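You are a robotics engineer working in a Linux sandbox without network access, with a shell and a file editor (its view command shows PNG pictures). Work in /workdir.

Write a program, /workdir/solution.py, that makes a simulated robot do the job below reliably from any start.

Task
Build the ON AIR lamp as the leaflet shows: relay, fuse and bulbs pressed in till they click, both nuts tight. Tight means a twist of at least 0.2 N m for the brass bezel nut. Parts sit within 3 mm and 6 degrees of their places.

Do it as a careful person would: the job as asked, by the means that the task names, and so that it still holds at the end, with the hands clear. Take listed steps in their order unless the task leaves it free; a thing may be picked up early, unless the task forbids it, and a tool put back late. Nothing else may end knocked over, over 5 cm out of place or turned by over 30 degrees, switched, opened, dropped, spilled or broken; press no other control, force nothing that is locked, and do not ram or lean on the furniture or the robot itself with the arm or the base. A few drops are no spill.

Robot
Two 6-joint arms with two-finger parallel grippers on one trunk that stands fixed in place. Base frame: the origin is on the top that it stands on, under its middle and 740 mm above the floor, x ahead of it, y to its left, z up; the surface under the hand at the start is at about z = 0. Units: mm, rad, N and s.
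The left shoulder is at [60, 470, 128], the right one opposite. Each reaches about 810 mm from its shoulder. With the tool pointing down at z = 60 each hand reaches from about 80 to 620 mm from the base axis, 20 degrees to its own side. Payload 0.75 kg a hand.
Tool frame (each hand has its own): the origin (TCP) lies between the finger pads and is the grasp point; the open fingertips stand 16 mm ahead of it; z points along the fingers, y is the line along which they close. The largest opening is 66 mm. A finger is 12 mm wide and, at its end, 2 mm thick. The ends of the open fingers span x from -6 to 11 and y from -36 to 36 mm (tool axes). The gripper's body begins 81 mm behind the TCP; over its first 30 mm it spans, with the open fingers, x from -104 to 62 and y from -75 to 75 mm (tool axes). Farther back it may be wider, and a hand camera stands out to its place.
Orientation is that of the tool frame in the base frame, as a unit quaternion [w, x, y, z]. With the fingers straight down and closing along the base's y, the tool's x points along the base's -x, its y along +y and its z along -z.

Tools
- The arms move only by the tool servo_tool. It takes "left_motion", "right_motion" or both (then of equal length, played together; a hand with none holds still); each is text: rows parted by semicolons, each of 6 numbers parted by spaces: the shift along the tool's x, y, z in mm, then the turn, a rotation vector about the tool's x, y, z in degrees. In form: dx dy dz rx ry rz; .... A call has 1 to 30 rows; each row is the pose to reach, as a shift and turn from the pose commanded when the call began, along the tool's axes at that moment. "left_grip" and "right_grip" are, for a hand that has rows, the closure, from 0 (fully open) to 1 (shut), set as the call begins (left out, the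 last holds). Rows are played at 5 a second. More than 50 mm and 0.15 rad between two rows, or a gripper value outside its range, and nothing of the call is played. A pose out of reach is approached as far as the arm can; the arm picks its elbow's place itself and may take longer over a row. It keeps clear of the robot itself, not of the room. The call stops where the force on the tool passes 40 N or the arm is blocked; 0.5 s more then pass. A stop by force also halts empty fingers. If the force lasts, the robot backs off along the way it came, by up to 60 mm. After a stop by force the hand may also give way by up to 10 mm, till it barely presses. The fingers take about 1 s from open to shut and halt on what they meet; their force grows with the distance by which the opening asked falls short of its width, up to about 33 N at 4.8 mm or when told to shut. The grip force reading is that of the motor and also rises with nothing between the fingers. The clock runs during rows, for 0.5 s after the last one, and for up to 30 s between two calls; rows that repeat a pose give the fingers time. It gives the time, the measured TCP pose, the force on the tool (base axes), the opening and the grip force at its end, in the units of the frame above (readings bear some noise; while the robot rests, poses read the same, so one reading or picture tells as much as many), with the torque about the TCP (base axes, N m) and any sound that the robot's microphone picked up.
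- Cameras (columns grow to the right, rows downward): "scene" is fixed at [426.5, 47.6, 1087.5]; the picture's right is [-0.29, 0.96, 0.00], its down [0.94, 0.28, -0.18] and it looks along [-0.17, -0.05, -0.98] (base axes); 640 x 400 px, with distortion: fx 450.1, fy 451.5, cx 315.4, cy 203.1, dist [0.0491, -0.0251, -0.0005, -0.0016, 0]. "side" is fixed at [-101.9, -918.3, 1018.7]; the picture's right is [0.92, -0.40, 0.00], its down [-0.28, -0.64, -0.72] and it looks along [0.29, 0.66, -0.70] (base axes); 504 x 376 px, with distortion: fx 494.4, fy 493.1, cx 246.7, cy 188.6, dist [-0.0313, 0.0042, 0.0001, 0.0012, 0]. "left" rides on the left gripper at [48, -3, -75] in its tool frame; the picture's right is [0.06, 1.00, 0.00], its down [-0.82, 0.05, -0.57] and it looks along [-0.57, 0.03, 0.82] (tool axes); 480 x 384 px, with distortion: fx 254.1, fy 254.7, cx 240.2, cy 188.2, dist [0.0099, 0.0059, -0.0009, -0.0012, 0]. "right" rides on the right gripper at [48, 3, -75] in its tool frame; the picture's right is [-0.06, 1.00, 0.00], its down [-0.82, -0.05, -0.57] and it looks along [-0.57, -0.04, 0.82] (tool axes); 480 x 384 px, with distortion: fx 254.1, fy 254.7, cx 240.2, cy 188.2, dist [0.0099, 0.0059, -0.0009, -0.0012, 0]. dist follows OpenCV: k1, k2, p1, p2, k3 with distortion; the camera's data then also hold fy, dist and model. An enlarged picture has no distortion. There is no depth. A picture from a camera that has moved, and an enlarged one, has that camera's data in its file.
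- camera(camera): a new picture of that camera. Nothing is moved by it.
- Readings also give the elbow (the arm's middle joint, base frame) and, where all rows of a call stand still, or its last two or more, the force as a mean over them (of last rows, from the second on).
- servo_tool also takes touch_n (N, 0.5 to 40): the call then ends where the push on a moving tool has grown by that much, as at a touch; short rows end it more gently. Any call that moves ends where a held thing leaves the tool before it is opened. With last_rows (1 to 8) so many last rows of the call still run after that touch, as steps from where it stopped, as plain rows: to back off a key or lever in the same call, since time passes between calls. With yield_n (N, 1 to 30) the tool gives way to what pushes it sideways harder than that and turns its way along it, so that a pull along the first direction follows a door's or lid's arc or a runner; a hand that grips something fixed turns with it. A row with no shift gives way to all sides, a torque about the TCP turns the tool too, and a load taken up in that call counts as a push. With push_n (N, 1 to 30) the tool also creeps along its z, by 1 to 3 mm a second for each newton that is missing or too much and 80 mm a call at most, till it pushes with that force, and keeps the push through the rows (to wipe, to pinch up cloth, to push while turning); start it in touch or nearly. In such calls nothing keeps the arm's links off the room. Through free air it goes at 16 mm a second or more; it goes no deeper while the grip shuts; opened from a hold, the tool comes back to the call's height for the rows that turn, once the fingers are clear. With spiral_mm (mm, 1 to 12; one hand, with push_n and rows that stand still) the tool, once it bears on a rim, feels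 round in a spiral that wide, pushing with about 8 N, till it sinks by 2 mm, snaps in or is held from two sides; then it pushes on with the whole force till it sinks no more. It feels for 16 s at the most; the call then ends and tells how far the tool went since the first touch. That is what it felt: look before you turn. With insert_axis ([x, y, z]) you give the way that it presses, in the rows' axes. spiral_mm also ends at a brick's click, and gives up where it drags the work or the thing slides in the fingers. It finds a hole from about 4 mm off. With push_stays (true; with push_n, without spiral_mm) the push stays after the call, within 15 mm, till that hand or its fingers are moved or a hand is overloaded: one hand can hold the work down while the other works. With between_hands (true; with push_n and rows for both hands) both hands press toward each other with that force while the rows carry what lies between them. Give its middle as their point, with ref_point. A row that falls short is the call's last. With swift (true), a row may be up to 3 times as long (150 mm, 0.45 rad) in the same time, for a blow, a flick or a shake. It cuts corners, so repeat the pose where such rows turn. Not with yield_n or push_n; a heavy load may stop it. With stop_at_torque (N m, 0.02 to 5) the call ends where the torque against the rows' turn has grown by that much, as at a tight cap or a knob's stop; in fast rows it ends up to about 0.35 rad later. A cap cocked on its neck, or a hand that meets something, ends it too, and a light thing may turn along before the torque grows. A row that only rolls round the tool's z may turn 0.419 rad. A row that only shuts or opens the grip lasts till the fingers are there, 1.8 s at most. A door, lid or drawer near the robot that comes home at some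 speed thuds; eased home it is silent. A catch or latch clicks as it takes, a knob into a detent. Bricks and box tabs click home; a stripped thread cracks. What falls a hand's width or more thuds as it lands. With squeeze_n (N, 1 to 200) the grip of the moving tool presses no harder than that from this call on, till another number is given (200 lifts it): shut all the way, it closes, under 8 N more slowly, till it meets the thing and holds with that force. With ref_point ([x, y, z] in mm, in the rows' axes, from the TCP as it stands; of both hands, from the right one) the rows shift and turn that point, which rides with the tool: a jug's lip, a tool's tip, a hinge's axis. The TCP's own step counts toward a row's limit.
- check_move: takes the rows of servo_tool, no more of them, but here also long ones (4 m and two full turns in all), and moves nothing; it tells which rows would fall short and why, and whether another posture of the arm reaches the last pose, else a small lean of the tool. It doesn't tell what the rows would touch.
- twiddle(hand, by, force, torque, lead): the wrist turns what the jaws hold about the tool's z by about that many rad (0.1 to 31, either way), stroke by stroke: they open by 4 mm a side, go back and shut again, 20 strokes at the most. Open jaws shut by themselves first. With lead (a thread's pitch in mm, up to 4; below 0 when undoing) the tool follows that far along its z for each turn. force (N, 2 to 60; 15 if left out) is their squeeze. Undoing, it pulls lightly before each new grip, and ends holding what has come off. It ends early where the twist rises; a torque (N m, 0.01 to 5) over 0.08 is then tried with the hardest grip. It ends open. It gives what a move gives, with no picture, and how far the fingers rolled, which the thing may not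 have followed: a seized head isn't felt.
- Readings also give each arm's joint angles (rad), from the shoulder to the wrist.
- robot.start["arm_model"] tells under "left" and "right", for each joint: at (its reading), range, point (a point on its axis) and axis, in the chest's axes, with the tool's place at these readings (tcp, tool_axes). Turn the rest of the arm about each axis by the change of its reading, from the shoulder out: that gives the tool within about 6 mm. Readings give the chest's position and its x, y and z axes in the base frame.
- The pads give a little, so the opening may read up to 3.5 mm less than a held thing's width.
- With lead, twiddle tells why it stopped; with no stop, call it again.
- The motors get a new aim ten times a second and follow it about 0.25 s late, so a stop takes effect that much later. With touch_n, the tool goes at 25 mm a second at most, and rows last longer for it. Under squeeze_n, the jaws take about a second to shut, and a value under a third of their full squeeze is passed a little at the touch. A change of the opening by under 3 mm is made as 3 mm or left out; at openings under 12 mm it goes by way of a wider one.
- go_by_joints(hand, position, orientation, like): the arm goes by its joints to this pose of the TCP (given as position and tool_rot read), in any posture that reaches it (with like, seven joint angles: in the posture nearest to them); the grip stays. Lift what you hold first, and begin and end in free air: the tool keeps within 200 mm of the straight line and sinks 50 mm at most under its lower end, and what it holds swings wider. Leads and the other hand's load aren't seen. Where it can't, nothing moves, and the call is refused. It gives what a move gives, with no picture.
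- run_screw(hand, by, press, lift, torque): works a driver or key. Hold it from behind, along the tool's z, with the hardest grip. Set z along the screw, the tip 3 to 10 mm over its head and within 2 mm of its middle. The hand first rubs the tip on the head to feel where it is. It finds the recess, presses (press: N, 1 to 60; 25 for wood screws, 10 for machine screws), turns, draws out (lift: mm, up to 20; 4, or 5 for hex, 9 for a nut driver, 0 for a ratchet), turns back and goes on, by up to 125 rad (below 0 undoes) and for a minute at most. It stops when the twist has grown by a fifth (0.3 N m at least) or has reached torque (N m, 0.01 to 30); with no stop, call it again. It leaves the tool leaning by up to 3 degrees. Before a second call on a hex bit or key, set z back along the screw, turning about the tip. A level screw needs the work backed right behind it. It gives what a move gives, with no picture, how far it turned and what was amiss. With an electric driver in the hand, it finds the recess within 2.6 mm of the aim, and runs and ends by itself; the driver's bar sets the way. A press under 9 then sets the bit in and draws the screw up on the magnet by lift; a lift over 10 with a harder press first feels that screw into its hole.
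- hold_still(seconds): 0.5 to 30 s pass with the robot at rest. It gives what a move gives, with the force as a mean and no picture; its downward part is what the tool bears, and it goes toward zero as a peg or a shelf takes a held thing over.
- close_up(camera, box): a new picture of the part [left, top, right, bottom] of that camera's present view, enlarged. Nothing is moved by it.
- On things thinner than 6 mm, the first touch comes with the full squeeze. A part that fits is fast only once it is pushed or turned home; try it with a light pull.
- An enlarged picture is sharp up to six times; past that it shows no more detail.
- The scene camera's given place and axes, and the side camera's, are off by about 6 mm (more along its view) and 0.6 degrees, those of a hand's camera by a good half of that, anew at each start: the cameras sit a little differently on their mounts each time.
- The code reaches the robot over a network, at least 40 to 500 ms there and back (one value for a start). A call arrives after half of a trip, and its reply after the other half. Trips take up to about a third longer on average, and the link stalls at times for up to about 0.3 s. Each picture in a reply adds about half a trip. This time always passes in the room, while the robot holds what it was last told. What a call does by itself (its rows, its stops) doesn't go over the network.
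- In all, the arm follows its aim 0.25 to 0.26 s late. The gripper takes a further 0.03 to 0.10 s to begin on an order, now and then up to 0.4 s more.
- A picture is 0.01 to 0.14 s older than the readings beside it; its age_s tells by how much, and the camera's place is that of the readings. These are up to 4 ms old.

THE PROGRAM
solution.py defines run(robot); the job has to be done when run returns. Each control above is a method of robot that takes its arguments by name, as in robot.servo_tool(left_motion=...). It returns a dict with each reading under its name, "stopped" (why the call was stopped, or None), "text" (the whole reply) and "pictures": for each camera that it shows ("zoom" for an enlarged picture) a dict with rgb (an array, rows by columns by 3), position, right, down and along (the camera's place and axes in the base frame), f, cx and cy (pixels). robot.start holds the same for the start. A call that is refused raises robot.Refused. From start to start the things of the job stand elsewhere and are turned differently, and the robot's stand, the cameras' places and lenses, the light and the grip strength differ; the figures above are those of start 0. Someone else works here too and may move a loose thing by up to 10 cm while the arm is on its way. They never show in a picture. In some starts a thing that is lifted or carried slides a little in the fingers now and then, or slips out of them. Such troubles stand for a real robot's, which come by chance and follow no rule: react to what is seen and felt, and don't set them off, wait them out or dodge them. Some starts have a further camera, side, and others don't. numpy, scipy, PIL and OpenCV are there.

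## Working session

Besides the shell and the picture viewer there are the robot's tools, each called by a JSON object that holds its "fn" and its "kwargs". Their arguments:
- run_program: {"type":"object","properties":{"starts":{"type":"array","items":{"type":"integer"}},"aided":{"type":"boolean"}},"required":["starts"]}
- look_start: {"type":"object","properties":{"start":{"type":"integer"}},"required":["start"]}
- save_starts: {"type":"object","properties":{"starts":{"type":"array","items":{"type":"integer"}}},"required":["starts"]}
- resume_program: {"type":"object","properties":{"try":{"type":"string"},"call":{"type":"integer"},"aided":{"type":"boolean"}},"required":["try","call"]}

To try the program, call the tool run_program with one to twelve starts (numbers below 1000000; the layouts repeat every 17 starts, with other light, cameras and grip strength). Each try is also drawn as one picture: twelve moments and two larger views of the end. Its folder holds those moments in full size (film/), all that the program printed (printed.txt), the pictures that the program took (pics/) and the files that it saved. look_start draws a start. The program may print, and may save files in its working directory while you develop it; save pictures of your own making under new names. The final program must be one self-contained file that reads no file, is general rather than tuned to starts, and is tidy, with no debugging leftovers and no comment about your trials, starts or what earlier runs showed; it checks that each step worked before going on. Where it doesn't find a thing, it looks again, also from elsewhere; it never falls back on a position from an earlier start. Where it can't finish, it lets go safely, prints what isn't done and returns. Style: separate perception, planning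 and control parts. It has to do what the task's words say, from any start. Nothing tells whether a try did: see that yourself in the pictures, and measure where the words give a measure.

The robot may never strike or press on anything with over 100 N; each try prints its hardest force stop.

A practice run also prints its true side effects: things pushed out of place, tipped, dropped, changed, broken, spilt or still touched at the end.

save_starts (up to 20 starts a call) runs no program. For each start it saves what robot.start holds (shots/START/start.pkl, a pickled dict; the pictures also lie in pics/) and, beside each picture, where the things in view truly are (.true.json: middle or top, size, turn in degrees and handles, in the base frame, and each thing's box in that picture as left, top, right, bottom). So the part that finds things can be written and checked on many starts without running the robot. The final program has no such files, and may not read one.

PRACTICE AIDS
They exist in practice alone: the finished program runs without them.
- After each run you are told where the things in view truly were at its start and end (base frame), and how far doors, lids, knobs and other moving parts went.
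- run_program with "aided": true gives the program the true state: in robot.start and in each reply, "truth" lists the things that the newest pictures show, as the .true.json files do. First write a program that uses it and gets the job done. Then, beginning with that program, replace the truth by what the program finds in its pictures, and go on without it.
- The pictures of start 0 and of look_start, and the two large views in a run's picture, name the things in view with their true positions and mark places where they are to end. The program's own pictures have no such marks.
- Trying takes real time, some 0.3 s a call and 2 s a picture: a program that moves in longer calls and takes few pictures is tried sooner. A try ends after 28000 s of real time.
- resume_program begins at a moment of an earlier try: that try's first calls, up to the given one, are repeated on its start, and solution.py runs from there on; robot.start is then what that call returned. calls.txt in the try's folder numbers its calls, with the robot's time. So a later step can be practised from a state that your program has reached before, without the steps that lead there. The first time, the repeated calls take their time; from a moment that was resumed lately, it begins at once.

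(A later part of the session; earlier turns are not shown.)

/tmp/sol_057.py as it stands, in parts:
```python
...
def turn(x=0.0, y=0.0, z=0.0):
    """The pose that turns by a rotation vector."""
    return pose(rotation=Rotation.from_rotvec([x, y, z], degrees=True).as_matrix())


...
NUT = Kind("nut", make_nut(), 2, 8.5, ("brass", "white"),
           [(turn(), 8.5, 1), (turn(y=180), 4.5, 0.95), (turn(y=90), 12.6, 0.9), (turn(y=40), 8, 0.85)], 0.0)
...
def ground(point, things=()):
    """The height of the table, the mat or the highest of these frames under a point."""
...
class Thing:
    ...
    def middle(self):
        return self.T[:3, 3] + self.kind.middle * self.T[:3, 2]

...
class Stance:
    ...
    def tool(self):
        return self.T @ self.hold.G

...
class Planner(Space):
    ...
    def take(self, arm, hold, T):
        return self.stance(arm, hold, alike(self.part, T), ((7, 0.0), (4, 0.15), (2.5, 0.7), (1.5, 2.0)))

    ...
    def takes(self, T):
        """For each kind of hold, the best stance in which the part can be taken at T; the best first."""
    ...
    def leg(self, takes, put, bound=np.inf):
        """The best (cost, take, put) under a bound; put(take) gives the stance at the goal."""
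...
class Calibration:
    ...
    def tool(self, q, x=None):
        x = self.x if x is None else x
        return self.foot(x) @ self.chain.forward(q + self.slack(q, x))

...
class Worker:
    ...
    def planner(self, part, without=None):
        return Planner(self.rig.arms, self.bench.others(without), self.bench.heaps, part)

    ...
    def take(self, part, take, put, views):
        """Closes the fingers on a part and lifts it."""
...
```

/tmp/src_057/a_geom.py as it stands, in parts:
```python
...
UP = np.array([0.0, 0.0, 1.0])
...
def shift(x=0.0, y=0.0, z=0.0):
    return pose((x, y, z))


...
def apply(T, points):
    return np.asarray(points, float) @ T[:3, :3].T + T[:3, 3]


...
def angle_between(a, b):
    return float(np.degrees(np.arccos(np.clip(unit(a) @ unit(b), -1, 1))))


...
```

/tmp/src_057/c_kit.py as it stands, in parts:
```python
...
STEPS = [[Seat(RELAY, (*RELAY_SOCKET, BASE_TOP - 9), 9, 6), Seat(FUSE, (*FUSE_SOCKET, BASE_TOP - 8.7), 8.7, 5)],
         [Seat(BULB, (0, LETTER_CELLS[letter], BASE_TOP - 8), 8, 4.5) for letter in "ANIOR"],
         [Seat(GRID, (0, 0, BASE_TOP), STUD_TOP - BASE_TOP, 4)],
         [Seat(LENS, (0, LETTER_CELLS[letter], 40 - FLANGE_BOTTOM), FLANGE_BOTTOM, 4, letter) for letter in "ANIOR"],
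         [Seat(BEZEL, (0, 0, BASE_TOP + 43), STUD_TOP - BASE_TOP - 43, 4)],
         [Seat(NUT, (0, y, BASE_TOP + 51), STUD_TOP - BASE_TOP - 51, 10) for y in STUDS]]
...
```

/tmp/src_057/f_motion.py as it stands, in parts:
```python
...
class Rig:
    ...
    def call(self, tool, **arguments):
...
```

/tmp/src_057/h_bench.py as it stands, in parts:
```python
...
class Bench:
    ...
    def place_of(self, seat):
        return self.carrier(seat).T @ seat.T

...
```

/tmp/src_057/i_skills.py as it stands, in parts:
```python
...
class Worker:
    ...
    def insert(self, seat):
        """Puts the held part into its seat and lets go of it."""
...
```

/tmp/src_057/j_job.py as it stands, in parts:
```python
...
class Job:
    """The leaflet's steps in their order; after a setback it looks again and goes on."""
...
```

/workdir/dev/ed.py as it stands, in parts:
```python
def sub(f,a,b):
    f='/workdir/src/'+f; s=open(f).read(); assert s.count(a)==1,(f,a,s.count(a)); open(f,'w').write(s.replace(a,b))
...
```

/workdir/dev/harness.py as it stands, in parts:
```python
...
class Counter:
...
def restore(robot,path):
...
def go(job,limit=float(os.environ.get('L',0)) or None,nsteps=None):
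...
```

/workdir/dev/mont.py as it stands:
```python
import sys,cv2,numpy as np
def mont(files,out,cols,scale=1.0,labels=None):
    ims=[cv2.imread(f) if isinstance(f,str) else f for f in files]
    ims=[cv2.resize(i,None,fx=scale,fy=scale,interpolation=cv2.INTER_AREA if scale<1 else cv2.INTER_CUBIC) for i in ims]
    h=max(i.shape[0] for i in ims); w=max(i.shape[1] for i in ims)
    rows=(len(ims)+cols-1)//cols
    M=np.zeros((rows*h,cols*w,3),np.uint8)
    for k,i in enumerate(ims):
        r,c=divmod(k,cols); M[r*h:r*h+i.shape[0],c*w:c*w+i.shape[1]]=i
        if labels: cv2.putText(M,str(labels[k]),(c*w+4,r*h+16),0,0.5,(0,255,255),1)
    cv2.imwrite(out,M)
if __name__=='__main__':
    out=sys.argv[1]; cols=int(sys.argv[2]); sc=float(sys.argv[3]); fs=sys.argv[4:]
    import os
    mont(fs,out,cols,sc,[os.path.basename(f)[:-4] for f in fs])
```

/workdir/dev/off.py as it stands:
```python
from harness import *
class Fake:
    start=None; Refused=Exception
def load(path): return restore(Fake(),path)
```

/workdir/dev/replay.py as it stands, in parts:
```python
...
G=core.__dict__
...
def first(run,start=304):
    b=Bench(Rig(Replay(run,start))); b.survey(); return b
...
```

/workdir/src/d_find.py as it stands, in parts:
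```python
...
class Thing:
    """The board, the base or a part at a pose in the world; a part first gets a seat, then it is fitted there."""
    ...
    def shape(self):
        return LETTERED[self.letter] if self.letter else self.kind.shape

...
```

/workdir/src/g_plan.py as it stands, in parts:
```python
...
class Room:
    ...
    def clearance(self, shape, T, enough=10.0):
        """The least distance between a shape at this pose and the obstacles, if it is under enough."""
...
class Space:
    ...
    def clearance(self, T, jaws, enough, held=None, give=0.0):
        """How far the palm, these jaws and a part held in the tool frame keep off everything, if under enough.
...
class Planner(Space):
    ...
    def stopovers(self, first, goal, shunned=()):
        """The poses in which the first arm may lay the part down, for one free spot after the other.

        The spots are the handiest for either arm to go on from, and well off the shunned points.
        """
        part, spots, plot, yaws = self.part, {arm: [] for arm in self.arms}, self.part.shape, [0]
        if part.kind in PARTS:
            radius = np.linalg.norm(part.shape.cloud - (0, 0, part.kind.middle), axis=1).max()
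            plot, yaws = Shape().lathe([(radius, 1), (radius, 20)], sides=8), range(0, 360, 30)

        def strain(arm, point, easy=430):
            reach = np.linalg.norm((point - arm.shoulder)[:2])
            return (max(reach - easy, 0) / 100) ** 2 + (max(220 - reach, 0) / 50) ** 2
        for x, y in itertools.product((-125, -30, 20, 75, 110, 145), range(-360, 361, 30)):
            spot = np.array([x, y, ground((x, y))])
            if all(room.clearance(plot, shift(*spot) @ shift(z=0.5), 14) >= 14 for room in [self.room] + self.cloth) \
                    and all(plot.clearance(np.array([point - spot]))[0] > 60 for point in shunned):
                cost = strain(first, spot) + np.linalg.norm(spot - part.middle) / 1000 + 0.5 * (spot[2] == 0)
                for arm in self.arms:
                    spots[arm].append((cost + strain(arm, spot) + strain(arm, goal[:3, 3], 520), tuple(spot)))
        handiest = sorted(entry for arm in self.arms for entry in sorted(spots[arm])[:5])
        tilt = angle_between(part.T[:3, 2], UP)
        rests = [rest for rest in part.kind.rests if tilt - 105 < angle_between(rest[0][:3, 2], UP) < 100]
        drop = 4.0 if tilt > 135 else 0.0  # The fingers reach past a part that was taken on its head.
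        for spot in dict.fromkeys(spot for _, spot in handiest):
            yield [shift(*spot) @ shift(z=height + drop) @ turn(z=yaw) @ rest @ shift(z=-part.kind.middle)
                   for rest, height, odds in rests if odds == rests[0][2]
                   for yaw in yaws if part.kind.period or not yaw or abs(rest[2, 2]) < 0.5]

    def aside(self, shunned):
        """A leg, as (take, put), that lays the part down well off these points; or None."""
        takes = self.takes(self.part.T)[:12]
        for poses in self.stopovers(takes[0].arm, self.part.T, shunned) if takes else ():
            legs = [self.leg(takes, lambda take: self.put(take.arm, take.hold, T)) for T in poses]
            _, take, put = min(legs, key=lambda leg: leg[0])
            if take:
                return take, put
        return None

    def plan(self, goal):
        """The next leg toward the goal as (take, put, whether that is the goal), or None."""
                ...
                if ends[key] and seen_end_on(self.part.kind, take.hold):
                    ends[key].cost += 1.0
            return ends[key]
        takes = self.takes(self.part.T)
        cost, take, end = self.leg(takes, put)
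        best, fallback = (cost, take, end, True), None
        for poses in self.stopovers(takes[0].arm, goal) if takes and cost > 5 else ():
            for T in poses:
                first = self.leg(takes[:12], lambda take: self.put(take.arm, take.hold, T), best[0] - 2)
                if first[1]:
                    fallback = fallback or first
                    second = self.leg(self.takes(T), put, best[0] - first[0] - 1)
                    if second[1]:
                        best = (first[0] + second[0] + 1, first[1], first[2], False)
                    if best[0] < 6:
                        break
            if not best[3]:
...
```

View /workdir/runs/057_start314/film.png

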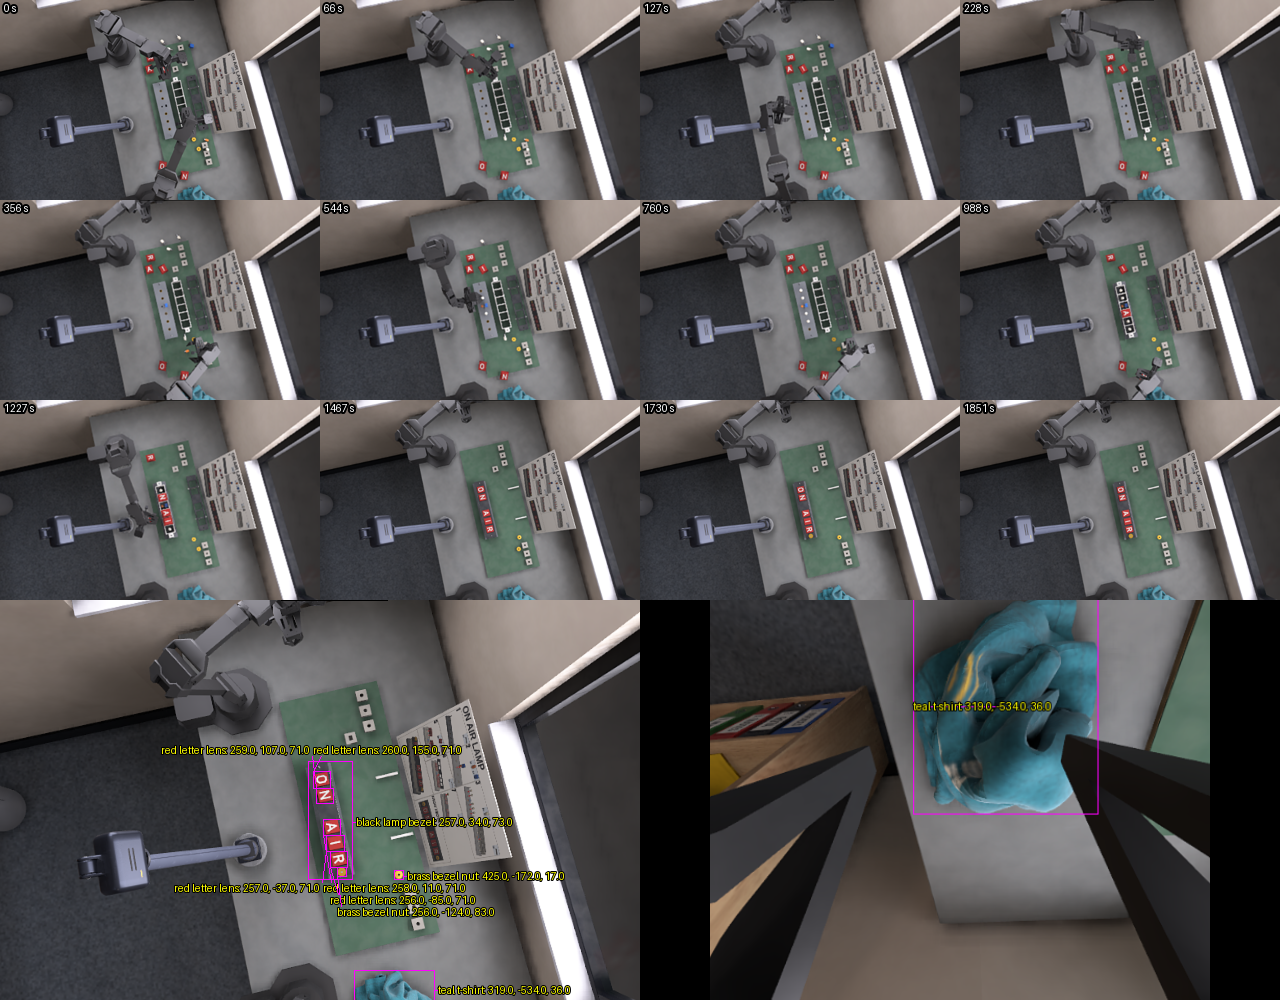

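```bash
cd /workdir; cat dev/replay.py; cat dev/core.py; cat dev/sum.sh; cat dev/show.sh
```

```text
"""first survey of a try, from its saved pictures"""
from off import *
import core, json
from PIL import Image
G=core.__dict__
def pic(f):
    d=json.load(open(f[:-4]+'.json')); d['rgb']=np.array(Image.open(f).convert('RGB')); return d
class Replay:
    Refused=KeyError
    def __init__(s,run,start):
        s.start=pickle.load(open(f'/workdir/shots/{start}/start.pkl','rb'))
        for n in ('scene','left','right'): s.start['pictures'][n]=pic(f'/workdir/runs/{run}/pics/000_{n}.png')
        s.files=iter([f for f in sorted(glob.glob(f'/workdir/runs/{run}/pics/*.png'),key=lambda f:int(os.path.basename(f).split('_')[0])) if ('scene' in f or 'zoom' in f) and '/000_' not in f])
    def camera(s,camera): return {'pictures':{camera:pic(next(s.files))}}
    def close_up(s,camera,box): return {'pictures':{'zoom':pic(next(s.files))}}
KEEP={}
_fp=core_find=G["find_parts"]
def fp(plan,*a,**k): KEEP['plan']=plan; return _fp(plan,*a,**k)
G['find_parts']=fp
for n in ('dev_note','dev_things'): G[n]=lambda *a,**k:None
Bench.park=lambda s,a:None
def first(run,start=304):
    b=Bench(Rig(Replay(run,start))); b.survey(); return b
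if __name__=='__main__':
    G['DEBUG']=True
    b=first(sys.argv[1])
    for t in b.things: print(t,t.middle.round(),round(getattr(t,'score',0),2))
    p=np.array([79,-442,9.0])
    for h in b.heaps: print('heap',h.corners[0].min(0).round(),h.corners[0].max(0).round(),h.clearance(np.array([[79,-442,40.0]])),h.clearance(p[None]))
    P=KEEP['plan']; im=P.rgb[::-1,::-1].copy(); m=coloured(P.rgb,'white',P.level)[::-1,::-1]; print('level',P.level,P.rgb[int(79+160)-3:int(79+160)+4,int(-442+520)])
    im2=im.copy(); im2[m]=(255,0,255); Image.fromarray(np.vstack([im,im2])).save('/tmp/plan.png')
import sys,glob,pickle,os,time; sys.path.insert(0,'/workdir/dev')
for _f in sorted(glob.glob('/workdir/src/*.py')): exec(compile(open(_f).read(),_f,'exec'))
np.set_printoptions(precision=2,suppress=True,linewidth=170)
def draw(entries,scale=1,gamma=False):
    out={}
    for e in entries:
        v=e[0]; rgb=(np.sqrt(v.rgb/255.)*255).astype(np.uint8) if gamma else v.rgb
        im=out.setdefault(id(v),cv2.resize(rgb,None,fx=scale,fy=scale,interpolation=cv2.INTER_CUBIC))
        t=Trace(*e,spacing=6/scale)
        for u,w in (t.pixels+0.5)*scale-0.5:
            cv2.circle(im,(int(round(u*16)),int(round(w*16))),10,(255,0,255),-1,cv2.LINE_AA,4)
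    return [np.ascontiguousarray(i[:,:,::-1]) for i in out.values()]
from mont import mont
#!/bin/bash
for d in /workdir/runs/$1_*; do echo "== ${d##*/}"; bash /workdir/dev/show.sh $d | grep -E "Setback|LAMP|left the tool|limit|While|real|Not done|built|no click|tight|Trace|Error|pressed|crack|thud" | sed 's/stopped in row//; s/servo_tool//; s/(the readings are from after the stop)//; s/Setback: /S: /' | cut -c1-150 | uniq -c | sed 's/^ *1 //'; done
#!/bin/bash
# compact print of the newest run
d=${1:-$(ls -d /workdir/runs/* | tail -1)}; sed -e 's/\[ \+/[/g; s/  \+/ /g; s/the commanded pose is now the measured one//' $d/printed.txt
```

```bash
cd /workdir/dev; cat > mk314.py <<'E'
from replay import *
G['find_parts']=core_find
b=first('057_start314',314)
pickle.dump((b.scene,b.rig.arms[0].calibration.base),open('/workdir/dev/s314.pkl','wb'))
print(b.scene)
E
python mk314.py
cat > /workdir/solution.py <<'E'
import sys; sys.path.insert(0,'/workdir/dev')
from harness import *
def run(robot):
    c=Counter(robot,1044); c.start=pickle.load(open('/workdir/shots/314/start.pkl','rb'))
    job=Job(c); b=job.bench; job.rig.call('hold_still',seconds=0.5)
    for a in job.rig.arms: a.aim,a.aim_known=a.q,False
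    b.scene,base=pickle.load(open('/workdir/dev/s314.pkl','rb'))
    for a in job.rig.arms: a.calibration.base=base
    b.things[1].T=shift(-3,-1,0)
    for step in STEPS[:5]+[STEPS[5][1:]]:
        for s in step:
            t=next((t for t in b.things[2:4] if t.kind is s.kind),None)
            if t is None: t=Thing(s.kind,np.eye(4),s.letter); b.things.append(t)
            t.T=b.place_of(s); t.seat=s; t.fitted=True
    job.open_seats=[[],[],[],[],[],STEPS[5][:1]]
    go(job)
E
grep -n "class Thing" -A25 ../src/*.py | head -50
```

```text
[[   0.97   -0.22    0.01  -50.84]
 [  -0.22   -0.97    0.11  -97.15]
 [  -0.01   -0.11   -0.99 1490.02]
 [   0.      0.      0.      1.  ]]
../src/d_find.py:10:class Thing:
../src/d_find.py-11-    """The board, the base or a part at a pose in the world; a part first gets a seat, then it is fitted there."""
../src/d_find.py-12-
../src/d_find.py-13-    def __init__(self, kind, T, letter=None):
../src/d_find.py-14-        self.kind, self.T, self.letter = kind, T, letter
../src/d_find.py-15-        self.seat, self.fitted, self.failures, self.tried = None, kind is BASE, 0, []
../src/d_find.py-16-
../src/d_find.py-17-    def __str__(self):
../src/d_find.py-18-        return f"{self.kind.name} {self.letter}" if self.letter else self.kind.name
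../src/d_find.py-19-
../src/d_find.py-20-    @property
../src/d_find.py-21-    def shape(self):
../src/d_find.py-22-        return LETTERED[self.letter] if self.letter else self.kind.shape
../src/d_find.py-23-
../src/d_find.py-24-    @property
../src/d_find.py-25-    def middle(self):
../src/d_find.py-26-        return self.T[:3, 3] + self.kind.middle * self.T[:3, 2]
../src/d_find.py-27-
../src/d_find.py-28-    def at(self, T):
../src/d_find.py-29-        return Thing(self.kind, T, self.letter)
../src/d_find.py-30-
../src/d_find.py-31-    def displacement(self, motion):
../src/d_find.py-32-        """The farthest that a motion takes any corner."""
../src/d_find.py-33-        corners = apply(self.T, self.shape.corners[0])
../src/d_find.py-34-        return np.linalg.norm(apply(motion, corners) - corners, axis=1).max()
../src/d_find.py-35-
```

{"fn": "resume_program", "kwargs": {"try": "057_start314", "call": 1044, "aided": true}}

```text
start 314: the program ran to its end; ended at 2395 s after 239 calls; force stops 0; side effects: none; picture: runs/059_start314/film.png
truly, at the start (base frame, mm): white reflector grid middle [362.0, 44.0, 32.0], turned -90.0 degrees; red letter lens middle [169.0, -288.0, 17.0], turned -23.0 degrees; red letter lens middle [283.0, -371.0, 19.0], turned 160.0 degrees; red letter lens middle [221.0, 305.0, 21.0], turned 2.0 degrees; red letter lens middle [306.0, 288.0, 21.0], turned 17.0 degrees; red letter lens middle [245.0, 375.0, 21.0], turned -90.0 degrees; black lamp bezel middle [463.0, 35.0, 22.0], turned -90.0 degrees; blue tally relay middle [511.0, 395.0, 17.0], turned 74.0 degrees; orange fuse carrier middle [461.0, -196.0, 17.0], turned -121.0 degrees; push-in bulb middle [346.0, 460.0, 8.0], turned 61.0 degrees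; push-in bulb middle [375.0, 402.0, 19.0], turned -116.0 degrees; push-in bulb middle [448.0, 472.0, 9.0], turned 113.0 degrees; push-in bulb middle [451.0, -251.0, 30.0], turned 101.0 degrees; push-in bulb middle [340.0, -153.0, 19.0], turned 173.0 degrees; brass bezel nut middle [389.0, -177.0, 17.0], turned -18.0 degrees; brass bezel nut middle [404.0, -239.0, 17.0], turned -9.0 degrees
truly, at the end (base frame, mm): white reflector grid middle [258.0, 35.0, 48.0], turned -91.0 degrees; red letter lens middle [260.0, 155.0, 71.0], turned -91.0 degrees; red letter lens middle [259.0, 107.0, 71.0], turned 89.0 degrees; red letter lens middle [258.0, 11.0, 71.0], turned -91.0 degrees; red letter lens middle [257.0, -37.0, 71.0], turned 89.0 degrees; red letter lens middle [256.0, -85.0, 71.0], turned -91.0 degrees; black lamp bezel middle [257.0, 34.0, 73.0], turned -91.0 degrees; blue tally relay middle [270.0, 58.0, 35.0], turned 90.0 degrees; orange fuse carrier middle [244.0, 58.0, 32.0], turned -121.0 degrees; push-in bulb middle [259.0, 154.0, 37.0], turned 0.0 degrees; push-in bulb middle [258.0, 10.0, 37.0], turned 165.0 degrees; push-in bulb middle [256.0, -86.0, 37.0], turned -170.0 degrees; brass bezel nut middle [138.0, -27.0, 12.0], turned -31.0 degrees; brass bezel nut middle [256.0, -124.0, 83.0], turned 65.0 degrees; teal t-shirt middle [319.0, -534.0, 36.0], its own corners (two of the hem, then the upper outer ends) [[395.0, -537.0, 1.0], [312.0, -563.0, 2.0], [292.0, -445.0, 10.0], [374.0, -600.0, 1.0]], the middle of its top edge [236.0, -476.0, 2.0], 17% lying open
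```

```bash
cd /workdir; ls runs | tail -4; bash dev/show.sh runs/059_start314 | cut -c1-220 | head -150
```

```text
057_start322
057_start323
057_start324
059_start314
 [1852 hold_still] [('left', array([-25., -27., 118., 0., 90., -24.]), array([73.6, 25.1, -41.6, 0.1, 16.2, 73.3])), ('right', array([-24., -26., 117., -0., 90., -24.]), array([78. , 54.6, -68.3, 0.4, 12.9, 77.5]))]
 resume True [0. 0. 0.]
 resume True [0. 0. 0.]
 frame bezel 0.96 [-0.13 0.44 -1.97 0.36 1.34 -0.72]
 LAMP MOVED [-1.73 0.85 0. 0. 0. -0.72]
 survey: nu[,165,-208]
 cal 15.9/9.23(0.74,604) cal 1.8/1.44(0.88,259) cal 1.6/1.20(0.86,536) cal 2.4/0.68(0.80,658) cal 1.7/0.13(0.98,238) cal 1.8/0.20(0.93,149) cal 0.6/0.22(0.44,68) cal 1.3/0.43(0.86,187) agreeing 6
 cal 20.2/2.39(0.78,579) cal 4.5/0.30(0.94,259) cal 3.9/0.26(0.92,510) cal 4.3/0.84(0.74,588) cal 2.2/0.49(0.99,185) cal 1.1/0.20(0.95,151) cal 0.6/0.25(0.64,66) cal 1.0/0.20(0.92,159) agreeing 7
ck 1111 SEAT nut [0. 158.] t=2009
 cal 1.9/0.22(0.92,195) #1 examine nut score 0.94 moved [-1. 0.7 -2.5] [-2.5 -3.6 -0. ] cal 1.5/0.40(0.99,189)
 plan nut: right lean 140B w25.2 gap 7 G[5.5 0. 6.3] cost 0.2+1.3+1.0 stopover [-129. -67. 17.]
 #2 hover nut score 0.40 moved [-0. -0. 0.1] [0.2 0.1 0. ] cal 1.2/0.58(1.00,137)
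Setback: the nut has moved.
ck 1124 frame bezel 0.96 [1.59 -0.43 -1.84 0.38 1.1 0.03]
 survey: nu[,163,-207]
SEAT nut [0. 158.] t=2046
 #3 examine nut score 0.90 moved [0.3 0.2 -1. ] [-1.7 -1. -0. ] cal 0.7/0.12(0.98,186)
 plan nut: right lean 135B w25.2 gap 7 G[5.9 0. 8.1] cost 0.4+1.6+1.0 stopover [-129. -67. 17.]
 #4 hover nut score 0.63 moved [0.1 -0.1 -0.2] [0.1 0.1 -0. ] cal 0.6/0.16(1.00,135)
 grasp off [0.14 -0.34 0.29] closed 23.0 25.2
 #5 in hand nut score 0.73 moved [0.5 0.1 0.2] [-0. 0.2 -0. ] cal 0.3/0.07(0.98,42)
 #6 in hand nut score 0.64 moved [0.2 0.2 -0.1] [0. -0.2 0. ] cal 2.1/0.35(0.85,101)
 cal 1.2/0.23(0.74,107) #7 examine nut score 0.88 moved [1. 1.4 -2.6] [-0.8 0.5 -1.5] cal 0.6/0.36(0.62,142)
Setback: the nut cannot be taken where it lies.
ck 1175 frame bezel 0.96 [1.58 -0.43 -1.85 0.4 0.99 0.03]
 survey: nu[-124,,-59]
SEAT nut [0. 158.] t=2166
 #8 examine nut score 0.87 moved [0.8 -0.8 0.1] [-0.4 0.2 0.1] cal 0.6/0.11(0.48,94)
Setback: the nut cannot be taken where it lies.
ck 1197 frame bezel 0.96 [1.58 -0.43 -1.83 0.36 0.96 0.03]
 survey: nu[-123,,-60]
SEAT nut [0. 158.] t=2212
 #9 examine nut score 0.88 moved [0.2 0.1 0.1] [-0.1 0.1 -0.6] cal 1.2/0.43(0.67,108)
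Setback: the nut cannot be taken where it lies.
ck 1218 frame bezel 0.96 [1.58 -0.43 -1.88 0.37 1.05 0.03]
 survey: nu[-123,,-60]
SEAT nut [0. 158.] t=2258
 #10 examine nut score 0.89 moved [-0.2 -0.1 -0.1] [0.2 -0.1 0.9] cal 1.2/0.51(0.66,105)
Setback: the nut cannot be taken where it lies.
ck 1239 frame bezel 0.96 [1.58 -0.43 -1.85 0.38 1.11 0.03]
 survey: nu[-123,,-60]
SEAT nut [0. 158.] t=2304
 #11 examine nut score 0.86 moved [0.1 -0.1 -0.1] [-0.4 0.2 -0.9] cal 0.9/0.10(0.47,92)
Setback: the nut cannot be taken where it lies.
ck 1260 frame bezel 0.96 [1.59 -0.43 -1.89 0.39 1.08 0.03]
 survey: nu[-123,,-60]
SEAT nut [0. 158.] t=2349
 #12 examine nut score 0.87 moved [0.1 -0.2 0.2] [0. 0. 0.6] cal 1.3/0.51(0.58,105)
Setback: the nut cannot be taken where it lies.
ck 1281 Not done: nut.
real 523 cpu 99
 
```

View /workdir/runs/059_start314/film.png

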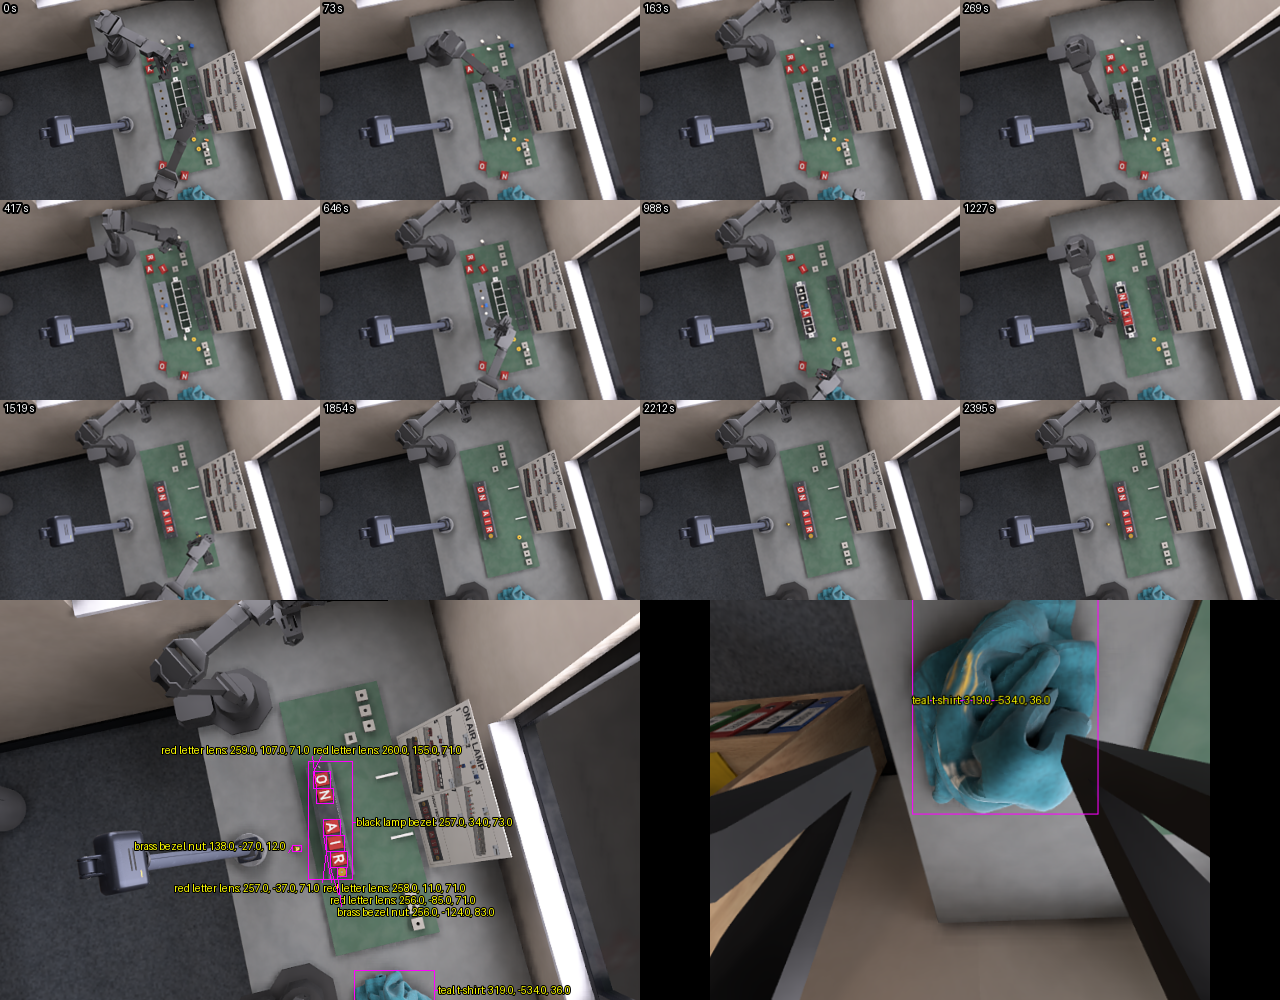

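```bash
cd /workdir; cp solution.py dev/stub314.py; cp /tmp/sol_057.py solution.py; cd dev; cat > t314b.py <<'E'
from off import *
import core
G=core.__dict__
job=load('059_start314/ck1197.pkl'); b=job.bench
nut=next(t for t in b.things if t.kind is NUT and not t.fitted); seat=STEPS[5][0]
print(nut.T.round(2),nut.middle.round(1),b.rig.arms[0].calibration.base[:3,3])
T0=nut.T.copy()
for dz in (0,2,4):
    nut.T=shift(z=dz)@T0
    pl=job.worker.planner(nut); t0=time.time(); tk=pl.takes(nut.T)
    print(dz,[(k.arm.name[0],k.hold.lean,round(float(k.cost+k.hold.cost),1),k.tool[:3,2].round(1)) for k in tk[:12]],'%.1fs'%(time.time()-t0))
nut.T=T0
print('open spots')
for xy in ((110,-200),(110,0),(110,120),(145,-30),(75,210),(-125,-300),(-125,-60)):
  for yaw in range(0,360,60):
    nut.T=shift(*xy,ground(xy)+12.6)@turn(z=yaw)@turn(y=90)@shift(z=-8.5)
    pl=job.worker.planner(nut); tk=pl.takes(nut.T)
    def put(take):
        return pl.put(take.arm,take.hold,b.place_of(seat)) if take.hold.lean<=50 else None
    c,t,e=pl.leg(tk,put)
    print(xy,yaw,len(tk),sorted({k.hold.lean for k in tk}),t and (t.arm.name,t.hold.lean,round(float(c),1)))
E
python t314b.py
```

```text
[[   0.02    0.86    0.52 -127.62]
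 [   0.02   -0.52    0.86  -67.28]
 [   1.     -0.     -0.03   12.99]
 [   0.      0.      0.      1.  ]] [-123.2  -60.    12.8] [-275.45  -24.06    0.  ]
0 [('r', 90, 1.2, array([-0., -0., -1.])), ('l', 90, 1.2, array([-0., -0., -1.])), ('l', 90, 1.3, array([-0., -0., -1.])), ('r', 90, 1.3, array([-0., -0., -1.])), ('r', 115, 1.4, array([ 0.2,  0.3, -0.9])), ('r', 115, 1.5, array([ 0.2,  0.3, -0.9])), ('l', 70, 1.7, array([-0.2, -0.3, -0.9])), ('r', 70, 1.9, array([-0.2, -0.3, -0.9])), ('r', 135, 2.1, array([ 0.4,  0.6, -0.7])), ('r', 135, 2.1, array([ 0.4,  0.6, -0.7])), ('l', 115, 2.1, array([ 0.2,  0.3, -0.9])), ('r', 140, 2.2, array([ 0.4,  0.6, -0.7]))] 1.1s
2 [('r', 90, 1.1, array([-0., -0., -1.])), ('l', 90, 1.1, array([-0., -0., -1.])), ('l', 90, 1.2, array([-0., -0., -1.])), ('r', 90, 1.3, array([-0., -0., -1.])), ('r', 115, 1.3, array([ 0.2,  0.3, -0.9])), ('r', 115, 1.4, array([ 0.2,  0.3, -0.9])), ('l', 70, 1.6, array([-0.2, -0.3, -0.9])), ('r', 70, 1.9, array([-0.2, -0.3, -0.9])), ('r', 135, 2.0, array([ 0.4,  0.6, -0.7])), ('l', 115, 2.0, array([ 0.2,  0.3, -0.9])), ('r', 135, 2.0, array([ 0.4,  0.6, -0.7])), ('r', 140, 2.1, array([ 0.4,  0.6, -0.7]))] 1.1s
4 [('r', 90, 1.1, array([-0., -0., -1.])), ('l', 90, 1.1, array([-0., -0., -1.])), ('l', 90, 1.2, array([-0., -0., -1.])), ('r', 90, 1.3, array([-0., -0., -1.])), ('r', 115, 1.3, array([ 0.2,  0.3, -0.9])), ('r', 115, 1.4, array([ 0.2,  0.3, -0.9])), ('l', 70, 1.6, array([-0.2, -0.3, -0.9])), ('r', 70, 1.9, array([-0.2, -0.3, -0.9])), ('r', 135, 2.0, array([ 0.4,  0.6, -0.7])), ('r', 135, 2.0, array([ 0.4,  0.6, -0.7])), ('r', 140, 2.0, array([ 0.4,  0.6, -0.7])), ('r', 140, 2.0, array([ 0.4,  0.6, -0.7]))] 1.5s
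open spots
(110, -200) 0 7 [50, 70, 90, 115] ('right', 50, 2.6)
(110, -200) 60 14 [50, 70, 90, 115, 135, 140, 145] ('right', 50, 3.0)
(110, -200) 120 11 [50, 70, 90, 115, 135, 140] ('right', 50, 3.4)
(110, -200) 180 12 [50, 70, 90, 115, 135, 140] ('right', 50, 3.7)
(110, -200) 240 9 [35, 50, 70, 90, 115] ('right', 50, 3.1)
(110, -200) 300 11 [50, 70, 90, 115, 135] ('right', 50, 2.3)
(110, 0) 0 8 [70, 90] None
(110, 0) 60 9 [50, 70, 90, 115, 135] ('left', 50, 1.9)
(110, 0) 120 13 [50, 70, 90, 115, 135, 140] ('left', 50, 3.1)
(110, 0) 180 10 [70, 90, 115] None
(110, 0) 240 12 [50, 70, 90, 115, 135, 140] ('right', 50, 3.4)
(110, 0) 300 9 [50, 70, 90, 115] ('right', 50, 2.6)
(110, 120) 0 5 [50, 70, 90] ('left', 50, 2.3)
(110, 120) 60 7 [50, 70, 90, 115] ('left', 50, 1.9)
(110, 120) 120 8 [50, 70, 90, 115] ('left', 50, 2.9)
(110, 120) 180 9 [70, 90, 115, 135, 140] None
(110, 120) 240 12 [50, 70, 90, 115, 135, 140] ('left', 50, 3.1)
(110, 120) 300 7 [50, 70, 90, 115] ('left', 50, 4.1)
(145, -30) 0 8 [70, 90, 115] None
(145, -30) 60 13 [35, 50, 70, 90, 115, 135, 140] ('left', 50, 2.2)
(145, -30) 120 15 [50, 70, 90, 115, 135, 140, 145] ('left', 50, 2.5)
(145, -30) 180 8 [70, 90, 115] None
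(145, -30) 240 16 [50, 70, 90, 115, 135, 140, 145] ('right', 50, 2.9)
(145, -30) 300 13 [35, 50, 70, 90, 115, 135, 140] ('right', 50, 2.6)
(75, 210) 0 9 [35, 50, 70, 90, 115] ('left', 50, 2.0)
(75, 210) 60 6 [50, 70, 90, 115] ('left', 50, 1.9)
(75, 210) 120 15 [35, 50, 70, 90, 115, 135, 140, 145] ('left', 50, 2.4)
(75, 210) 180 10 [70, 90, 115, 135, 140] None
(75, 210) 240 9 [70, 90, 115, 135, 140] None
(75, 210) 300 15 [35, 50, 70, 90, 115, 135, 140, 145] ('left', 50, 2.1)
(-125, -300) 0 14 [50, 70, 90, 115, 135, 140, 145] ('right', 50, 2.4)
(-125, -300) 60 6 [50, 70, 90, 115] ('right', 50, 3.1)
(-125, -300) 120 11 [35, 50, 70, 90, 115, 135] ('right', 50, 2.4)
(-125, -300) 180 13 [35, 50, 70, 90, 115, 135, 140] ('right', 50, 2.4)
(-125, -300) 240 9 [70, 90, 115, 135, 140] None
(-125, -300) 300 16 [50, 70, 90, 115, 135, 140, 145] ('right', 50, 3.1)
(-125, -60) 0 4 [90, 115] None
(-125, -60) 60 18 [50, 70, 90, 115, 135, 140, 145] ('left', 50, 3.8)
(-125, -60) 120 10 [70, 90, 115] None
(-125, -60) 180 4 [70, 90] None
(-125, -60) 240 14 [35, 50, 70, 90, 115] ('right', 50, 3.0)
(-125, -60) 300 12 [50, 70, 90, 115] ('right', 50, 4.3)
```

```bash
cd /workdir/dev; cat > /tmp/e1.py <<'E'
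import sys; sys.path.insert(0,'/workdir/dev')
from ed import *
sub('g_plan.py','''        drop = 4.0 if tilt > 135 else 0.0  # The fingers reach past a part that was taken on its head.
        for spot in dict.fromkeys(spot for _, spot in handiest):
            yield [shift(*spot) @ shift(z=height + drop) @ turn(z=yaw) @ rest @ shift(z=-part.kind.middle)
                   for rest, height, odds in rests if odds == rests[0][2]
                   for yaw in yaws if part.kind.period or not yaw or abs(rest[2, 2]) < 0.5]
''','''        for spot in dict.fromkeys(spot for _, spot in handiest):
            yield [shift(*spot) @ shift(z=height) @ turn(z=yaw) @ rest @ shift(z=-part.kind.middle)
                   for rest, height, odds in rests if odds == rests[0][2] or abs(rest[2, 2]) < 0.5 and tilt > 25
                   for yaw in yaws if part.kind.period or not yaw or abs(rest[2, 2]) < 0.5]

    def lay(self, takes, T, bound=np.inf):
        """The best leg to a stopover. A part taken on its head is let go just above, as the fingers reach past it."""
        drop = 4.0 if angle_between(self.part.T[:3, 2], UP) > 135 else 0.0
        return self.leg(takes[:12], lambda take: self.put(take.arm, take.hold, shift(z=drop) @ T), bound)
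''')
sub('g_plan.py','''        takes = self.takes(self.part.T)[:12]
        for poses in self.stopovers(takes[0].arm, self.part.T, shunned) if takes else ():
            legs = [self.leg(takes, lambda take: self.put(take.arm, take.hold, T)) for T in poses]
            _, take, put = min(legs, key=lambda leg: leg[0])
''','''        takes = self.takes(self.part.T)
        for poses in self.stopovers(takes[0].arm, self.part.T, shunned) if takes else ():
            _, take, put = min((self.lay(takes, T) for T in poses), key=lambda leg: leg[0])
''')
sub('g_plan.py','''self.leg(takes[:12], lambda take: self.put(take.arm, take.hold, T), best[0] - 2)''','''self.lay(takes, T, best[0] - 2)''')
E
python /tmp/e1.py
cat > tdrop.py <<'E'
"""virtual chains of legs for dropped parts"""
from off import *
import core, multiprocessing as mp
G=core.__dict__
for n in ('dev_note','dev_plan'): G[n]=lambda *a,**k:None
def chain(job,part,seat):
    b=job.bench; out=[]
    for _ in range(4):
        pl=job.worker.planner(part); leg=pl.plan(b.place_of(seat))
        if not leg: return False,out
        out.append((leg[0].arm.name[0],leg[0].hold.lean,round(float(pl.cost),1)))
        if leg[2]: return True,out
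        T=leg[1].T.copy(); low=apply(T,part.shape.cloud)[:,2].min()
        T=shift(0,0,ground(T[:3,3])-low)@T
        m=apply(T,(0,0,part.kind.middle)); r=np.random.default_rng(len(out))
        part.T=shift(*m)@shift(*r.normal(0,1.5,2),0)@turn(z=r.normal(0,3))@shift(*-m)@T
    return False,out
def one(k):
    r=np.random.default_rng(k)
    job=load('059_start314/ck1197.pkl'); b=job.bench
    nut=next(t for t in b.things if t.kind is NUT and not t.fitted); side=k%2; seat=STEPS[5][side]
    other=next(t for t in b.things if t.kind is NUT and t is not nut); other.T=b.place_of(STEPS[5][1-side])
    rest,h,_=NUT.rests[1+(k//2)%3]
    pl=job.worker.planner(nut)
    while True:
        xy=r.uniform((-130,-400),(235,400))
        T=shift(*xy,ground(xy)+h)@turn(z=r.uniform(0,360))@rest@shift(z=-8.5)
        if min(q.clearance(NUT.shape,shift(z=0.6)@T,5) for q in [pl.room]+pl.cloth)>0.3: break
    nut.T=T; t0=time.time(); ok,out=chain(job,nut,seat)
    return k,ok,xy.round(),T[:3,2].round(1),out,round(time.time()-t0)
if __name__=='__main__':
    with mp.Pool(os.cpu_count()) as p: R=p.map(one,range(int(sys.argv[1])),1)
    for x in R:
        if not x[1] or len(x[4])>2 or x[5]>25: print(x)
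    print(sum(x[1] for x in R),'of',len(R),'legs',np.bincount([len(x[4]) for x in R]))
E
nproc; cat > t314c.py <<'E'
from tdrop import *
for ck in ('ck1197','ck1124'):
    job=load(f'059_start314/{ck}.pkl'); nut=next(t for t in job.bench.things if t.kind is NUT and not t.fitted); t0=time.time()
    print(chain(job,nut,STEPS[5][0]),time.time()-t0)
E
python t314c.py; OMP_NUM_THREADS=1 OPENBLAS_NUM_THREADS=1 timeout 550 python tdrop.py 60
```

```text
2
(True, [('l', 90, 6.1), ('l', 50, 3.9)]) 25.38900661468506
(True, [('r', 140, 7.4), ('l', 50, 3.9)]) 7.383504390716553
(15, True, array([-114.,   57.]), array([0.6, 0.8, 0. ]), [('l', 90, 6.2), ('r', 70, 5.7), ('r', 50, 2.0)], 34)
60 of 60 legs [ 0 35 24  1]
```

```bash
cd /workdir; cat > solution.py <<'E'
import sys; sys.path.insert(0,'/workdir/dev')
from harness import *
def run(robot):
    go(restore(robot,'059_start314/ck1197.pkl'))
E
ls runs/053_start206/ck* | head -30 | tr '\n' ' '; ls -d runs/05[0-6]* | tr '\n' ' '
```

```text
runs/053_start206/ck0064.pkl runs/053_start206/ck0136.pkl runs/053_start206/ck0175.pkl runs/053_start206/ck0215.pkl runs/053_start206/ck0255.pkl runs/053_start206/ck0293.pkl runs/053_start206/ck0334.pkl runs/053_start206/ck0372.pkl runs/053_start206/ck0415.pkl runs/053_start206/ck0457.pkl runs/053_start206/ck0501.pkl runs/053_start206/ck0542.pkl runs/053_start206/ck0586.pkl runs/053_start206/ck0659.pkl runs/053_start206/ck0696.pkl runs/053_start206/ck0826.pkl runs/050_start208 runs/051_start220 runs/051_start225 runs/051_start227 runs/052_start225 runs/053_start206 runs/053_start209 runs/054_start301 runs/054_start302 runs/054_start303 runs/054_start304 runs/054_start305 runs/054_start306 runs/054_start307 runs/054_start308 runs/054_start309 runs/054_start310 runs/054_start311 runs/054_start312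 runs/056_start212 runs/056_start304 runs/056_start60 
```

{"fn": "resume_program", "kwargs": {"try": "059_start314", "call": 1197, "aided": true}}

```text
start 314: the program ran to its end; ended at 2561 s after 176 calls; force stops 0; side effects: none; picture: runs/060_start314/film.png
truly, at the start (base frame, mm): white reflector grid middle [362.0, 44.0, 32.0], turned -90.0 degrees; red letter lens middle [169.0, -288.0, 17.0], turned -23.0 degrees; red letter lens middle [283.0, -371.0, 19.0], turned 160.0 degrees; red letter lens middle [221.0, 305.0, 21.0], turned 2.0 degrees; red letter lens middle [306.0, 288.0, 21.0], turned 17.0 degrees; red letter lens middle [245.0, 375.0, 21.0], turned -90.0 degrees; black lamp bezel middle [463.0, 35.0, 22.0], turned -90.0 degrees; blue tally relay middle [511.0, 395.0, 17.0], turned 74.0 degrees; orange fuse carrier middle [461.0, -196.0, 17.0], turned -121.0 degrees; push-in bulb middle [346.0, 460.0, 8.0], turned 61.0 degrees; push-in bulb middle [375.0, 402.0, 19.0], turned -116.0 degrees; push-in bulb middle [448.0, 472.0, 9.0], turned 113.0 degrees; push-in bulb middle [451.0, -251.0, 30.0], turned 101.0 degrees; push-in bulb middle [340.0, -153.0, 19.0], turned 173.0 degrees; brass bezel nut middle [389.0, -177.0, 17.0], turned -18.0 degrees; brass bezel nut middle [404.0, -239.0, 17.0], turned -9.0 degrees
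truly, at the end (base frame, mm): white reflector grid middle [255.0, 35.0, 48.0], turned -90.0 degrees; red letter lens middle [254.0, 155.0, 71.0], turned -90.0 degrees; red letter lens middle [254.0, 107.0, 71.0], turned 90.0 degrees; red letter lens middle [255.0, 12.0, 71.0], turned -90.0 degrees; red letter lens middle [255.0, -36.0, 71.0], turned 90.0 degrees; red letter lens middle [255.0, -84.0, 71.0], turned -90.0 degrees; black lamp bezel middle [254.0, 35.0, 73.0], turned -90.0 degrees; brass bezel nut middle [254.0, 193.0, 83.0], turned -16.0 degrees; brass bezel nut middle [256.0, -123.0, 83.0], turned 66.0 degrees; teal t-shirt middle [319.0, -534.0, 36.0], its own corners (two of the hem, then the upper outer ends) [[395.0, -537.0, 1.0], [312.0, -563.0, 2.0], [292.0, -445.0, 10.0], [374.0, -600.0, 1.0]], the middle of its top edge [236.0, -476.0, 2.0], 17% lying open
```

```bash
cd /workdir; cp /tmp/sol_057.py solution.py; bash dev/show.sh runs/060_start314 | cut -c1-200 | grep -v -E "stroke|centred|on stud" | head -60
```

```text
 frame bezel 0.96 [1.56 -0.46 -1.81 0.43 1.19 0.05]
 survey: nu[-120,,-59]
ck 1207 SEAT nut [0. 158.] t=2212
 #1 examine nut score 0.91 moved [-2.3 1. 0.6] [1.1 -0.6 -0.3] cal 1.0/0.14(0.67,222)
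 plan nut: right lean 70B w25.2 gap 7 G[-6. 0. 11.9] cost 0.7+1.2+0.2 stopover [-121. -53. 13.]
 #2 hover nut score 0.89 moved [0.1 0.2 -0.6] [0.1 -0. 0. ] cal 1.0/0.11(0.73,70)
 grasp off [0.37 -0.07 -0.48] closed 23.0 25.2
 #3 in hand nut score 0.99 moved [0. 0.2 0.3] [0. -0.2 0. ] cal 0.4/0.07(0.60,85)
 #4 in hand nut score 0.99 moved [0. 0. -0.] [-0. -0.2 -0. ] cal 0.8/0.19(0.82,165)
 #5 examine nut score 0.90 moved [0.7 0.3 -0.4] [-0.5 0.3 -0.9] cal 0.2/0.08(0.41,92)
 plan nut: right lean 50A w25.2 gap 7 G[-4.5 0. 19. ] cost 0.8+1.4+0.7 
 #6 hover nut score 0.90 moved [-0.2 -0.1 -0.3] [0.2 -0.1 -0.1] cal 1.0/0.31(0.89,322)
 grasp off [-0.58 -0.03 0.12] closed 23.0 25.2
 #7 in hand nut score 0.96 moved [0.4 0.2 -0.1] [0. 0.1 0. ] cal 0.3/0.09(0.84,116)
 #8 in hand nut score 0.74 moved [1.6 -0.1 2. ] [-0.1 -1.8 -0.1] cal 1.3/0.48(0.72,150)
 seat [-0.09 0. ] 1.0 36
 lined up 0.47 5 sunk -1.25 [0.07 0.84] [-1.3 -6.7 5.1]
 [2382 servo_tool] the right tool went since the first touch: [-0.2, -3.5, -9.3] | stopped in row 3 (right hand): it sank and bears again, or is held from two sides;  
 resume True [0.01 0.01 0. ]
 inserted [0.01 -2.07 7.24] 0.12 [-5.6 -21.3 2.6] False
 #9 in hand nut score 1.00 moved [0.3 -0. 0.2] [-0. -0.5 -0. ] 
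 seat [-0.47 -0. ] 0.98 46
 #10 inspect nut score 0.85 moved [0. 0. 6.3] [0.3 -0.2 0. ] cal 0.4/0.17(0.53,129)
 height 6.36 
 LAMP MOVED [-1.3 0.45 0. 0. 0. 0.47]
 [2540 servo_tool] stopped in row 18 (left hand): the torque grew by the amount asked;  
 resume True [0.07 0.01 -0.01]
 tight [0. 0.27 0.3 0.26 0.34] [0.26 0.28 0.28 0.29]
 seat [-0.24 0.24] 0.85 152
 #19 inspect nut score 0.88 moved [0. -0. -0.2] [-0.4 0.2 0. ] cal 1.3/0.33(0.90,94)
 height -0.12 
The lamp is built.
real 548 cpu 29
 
```

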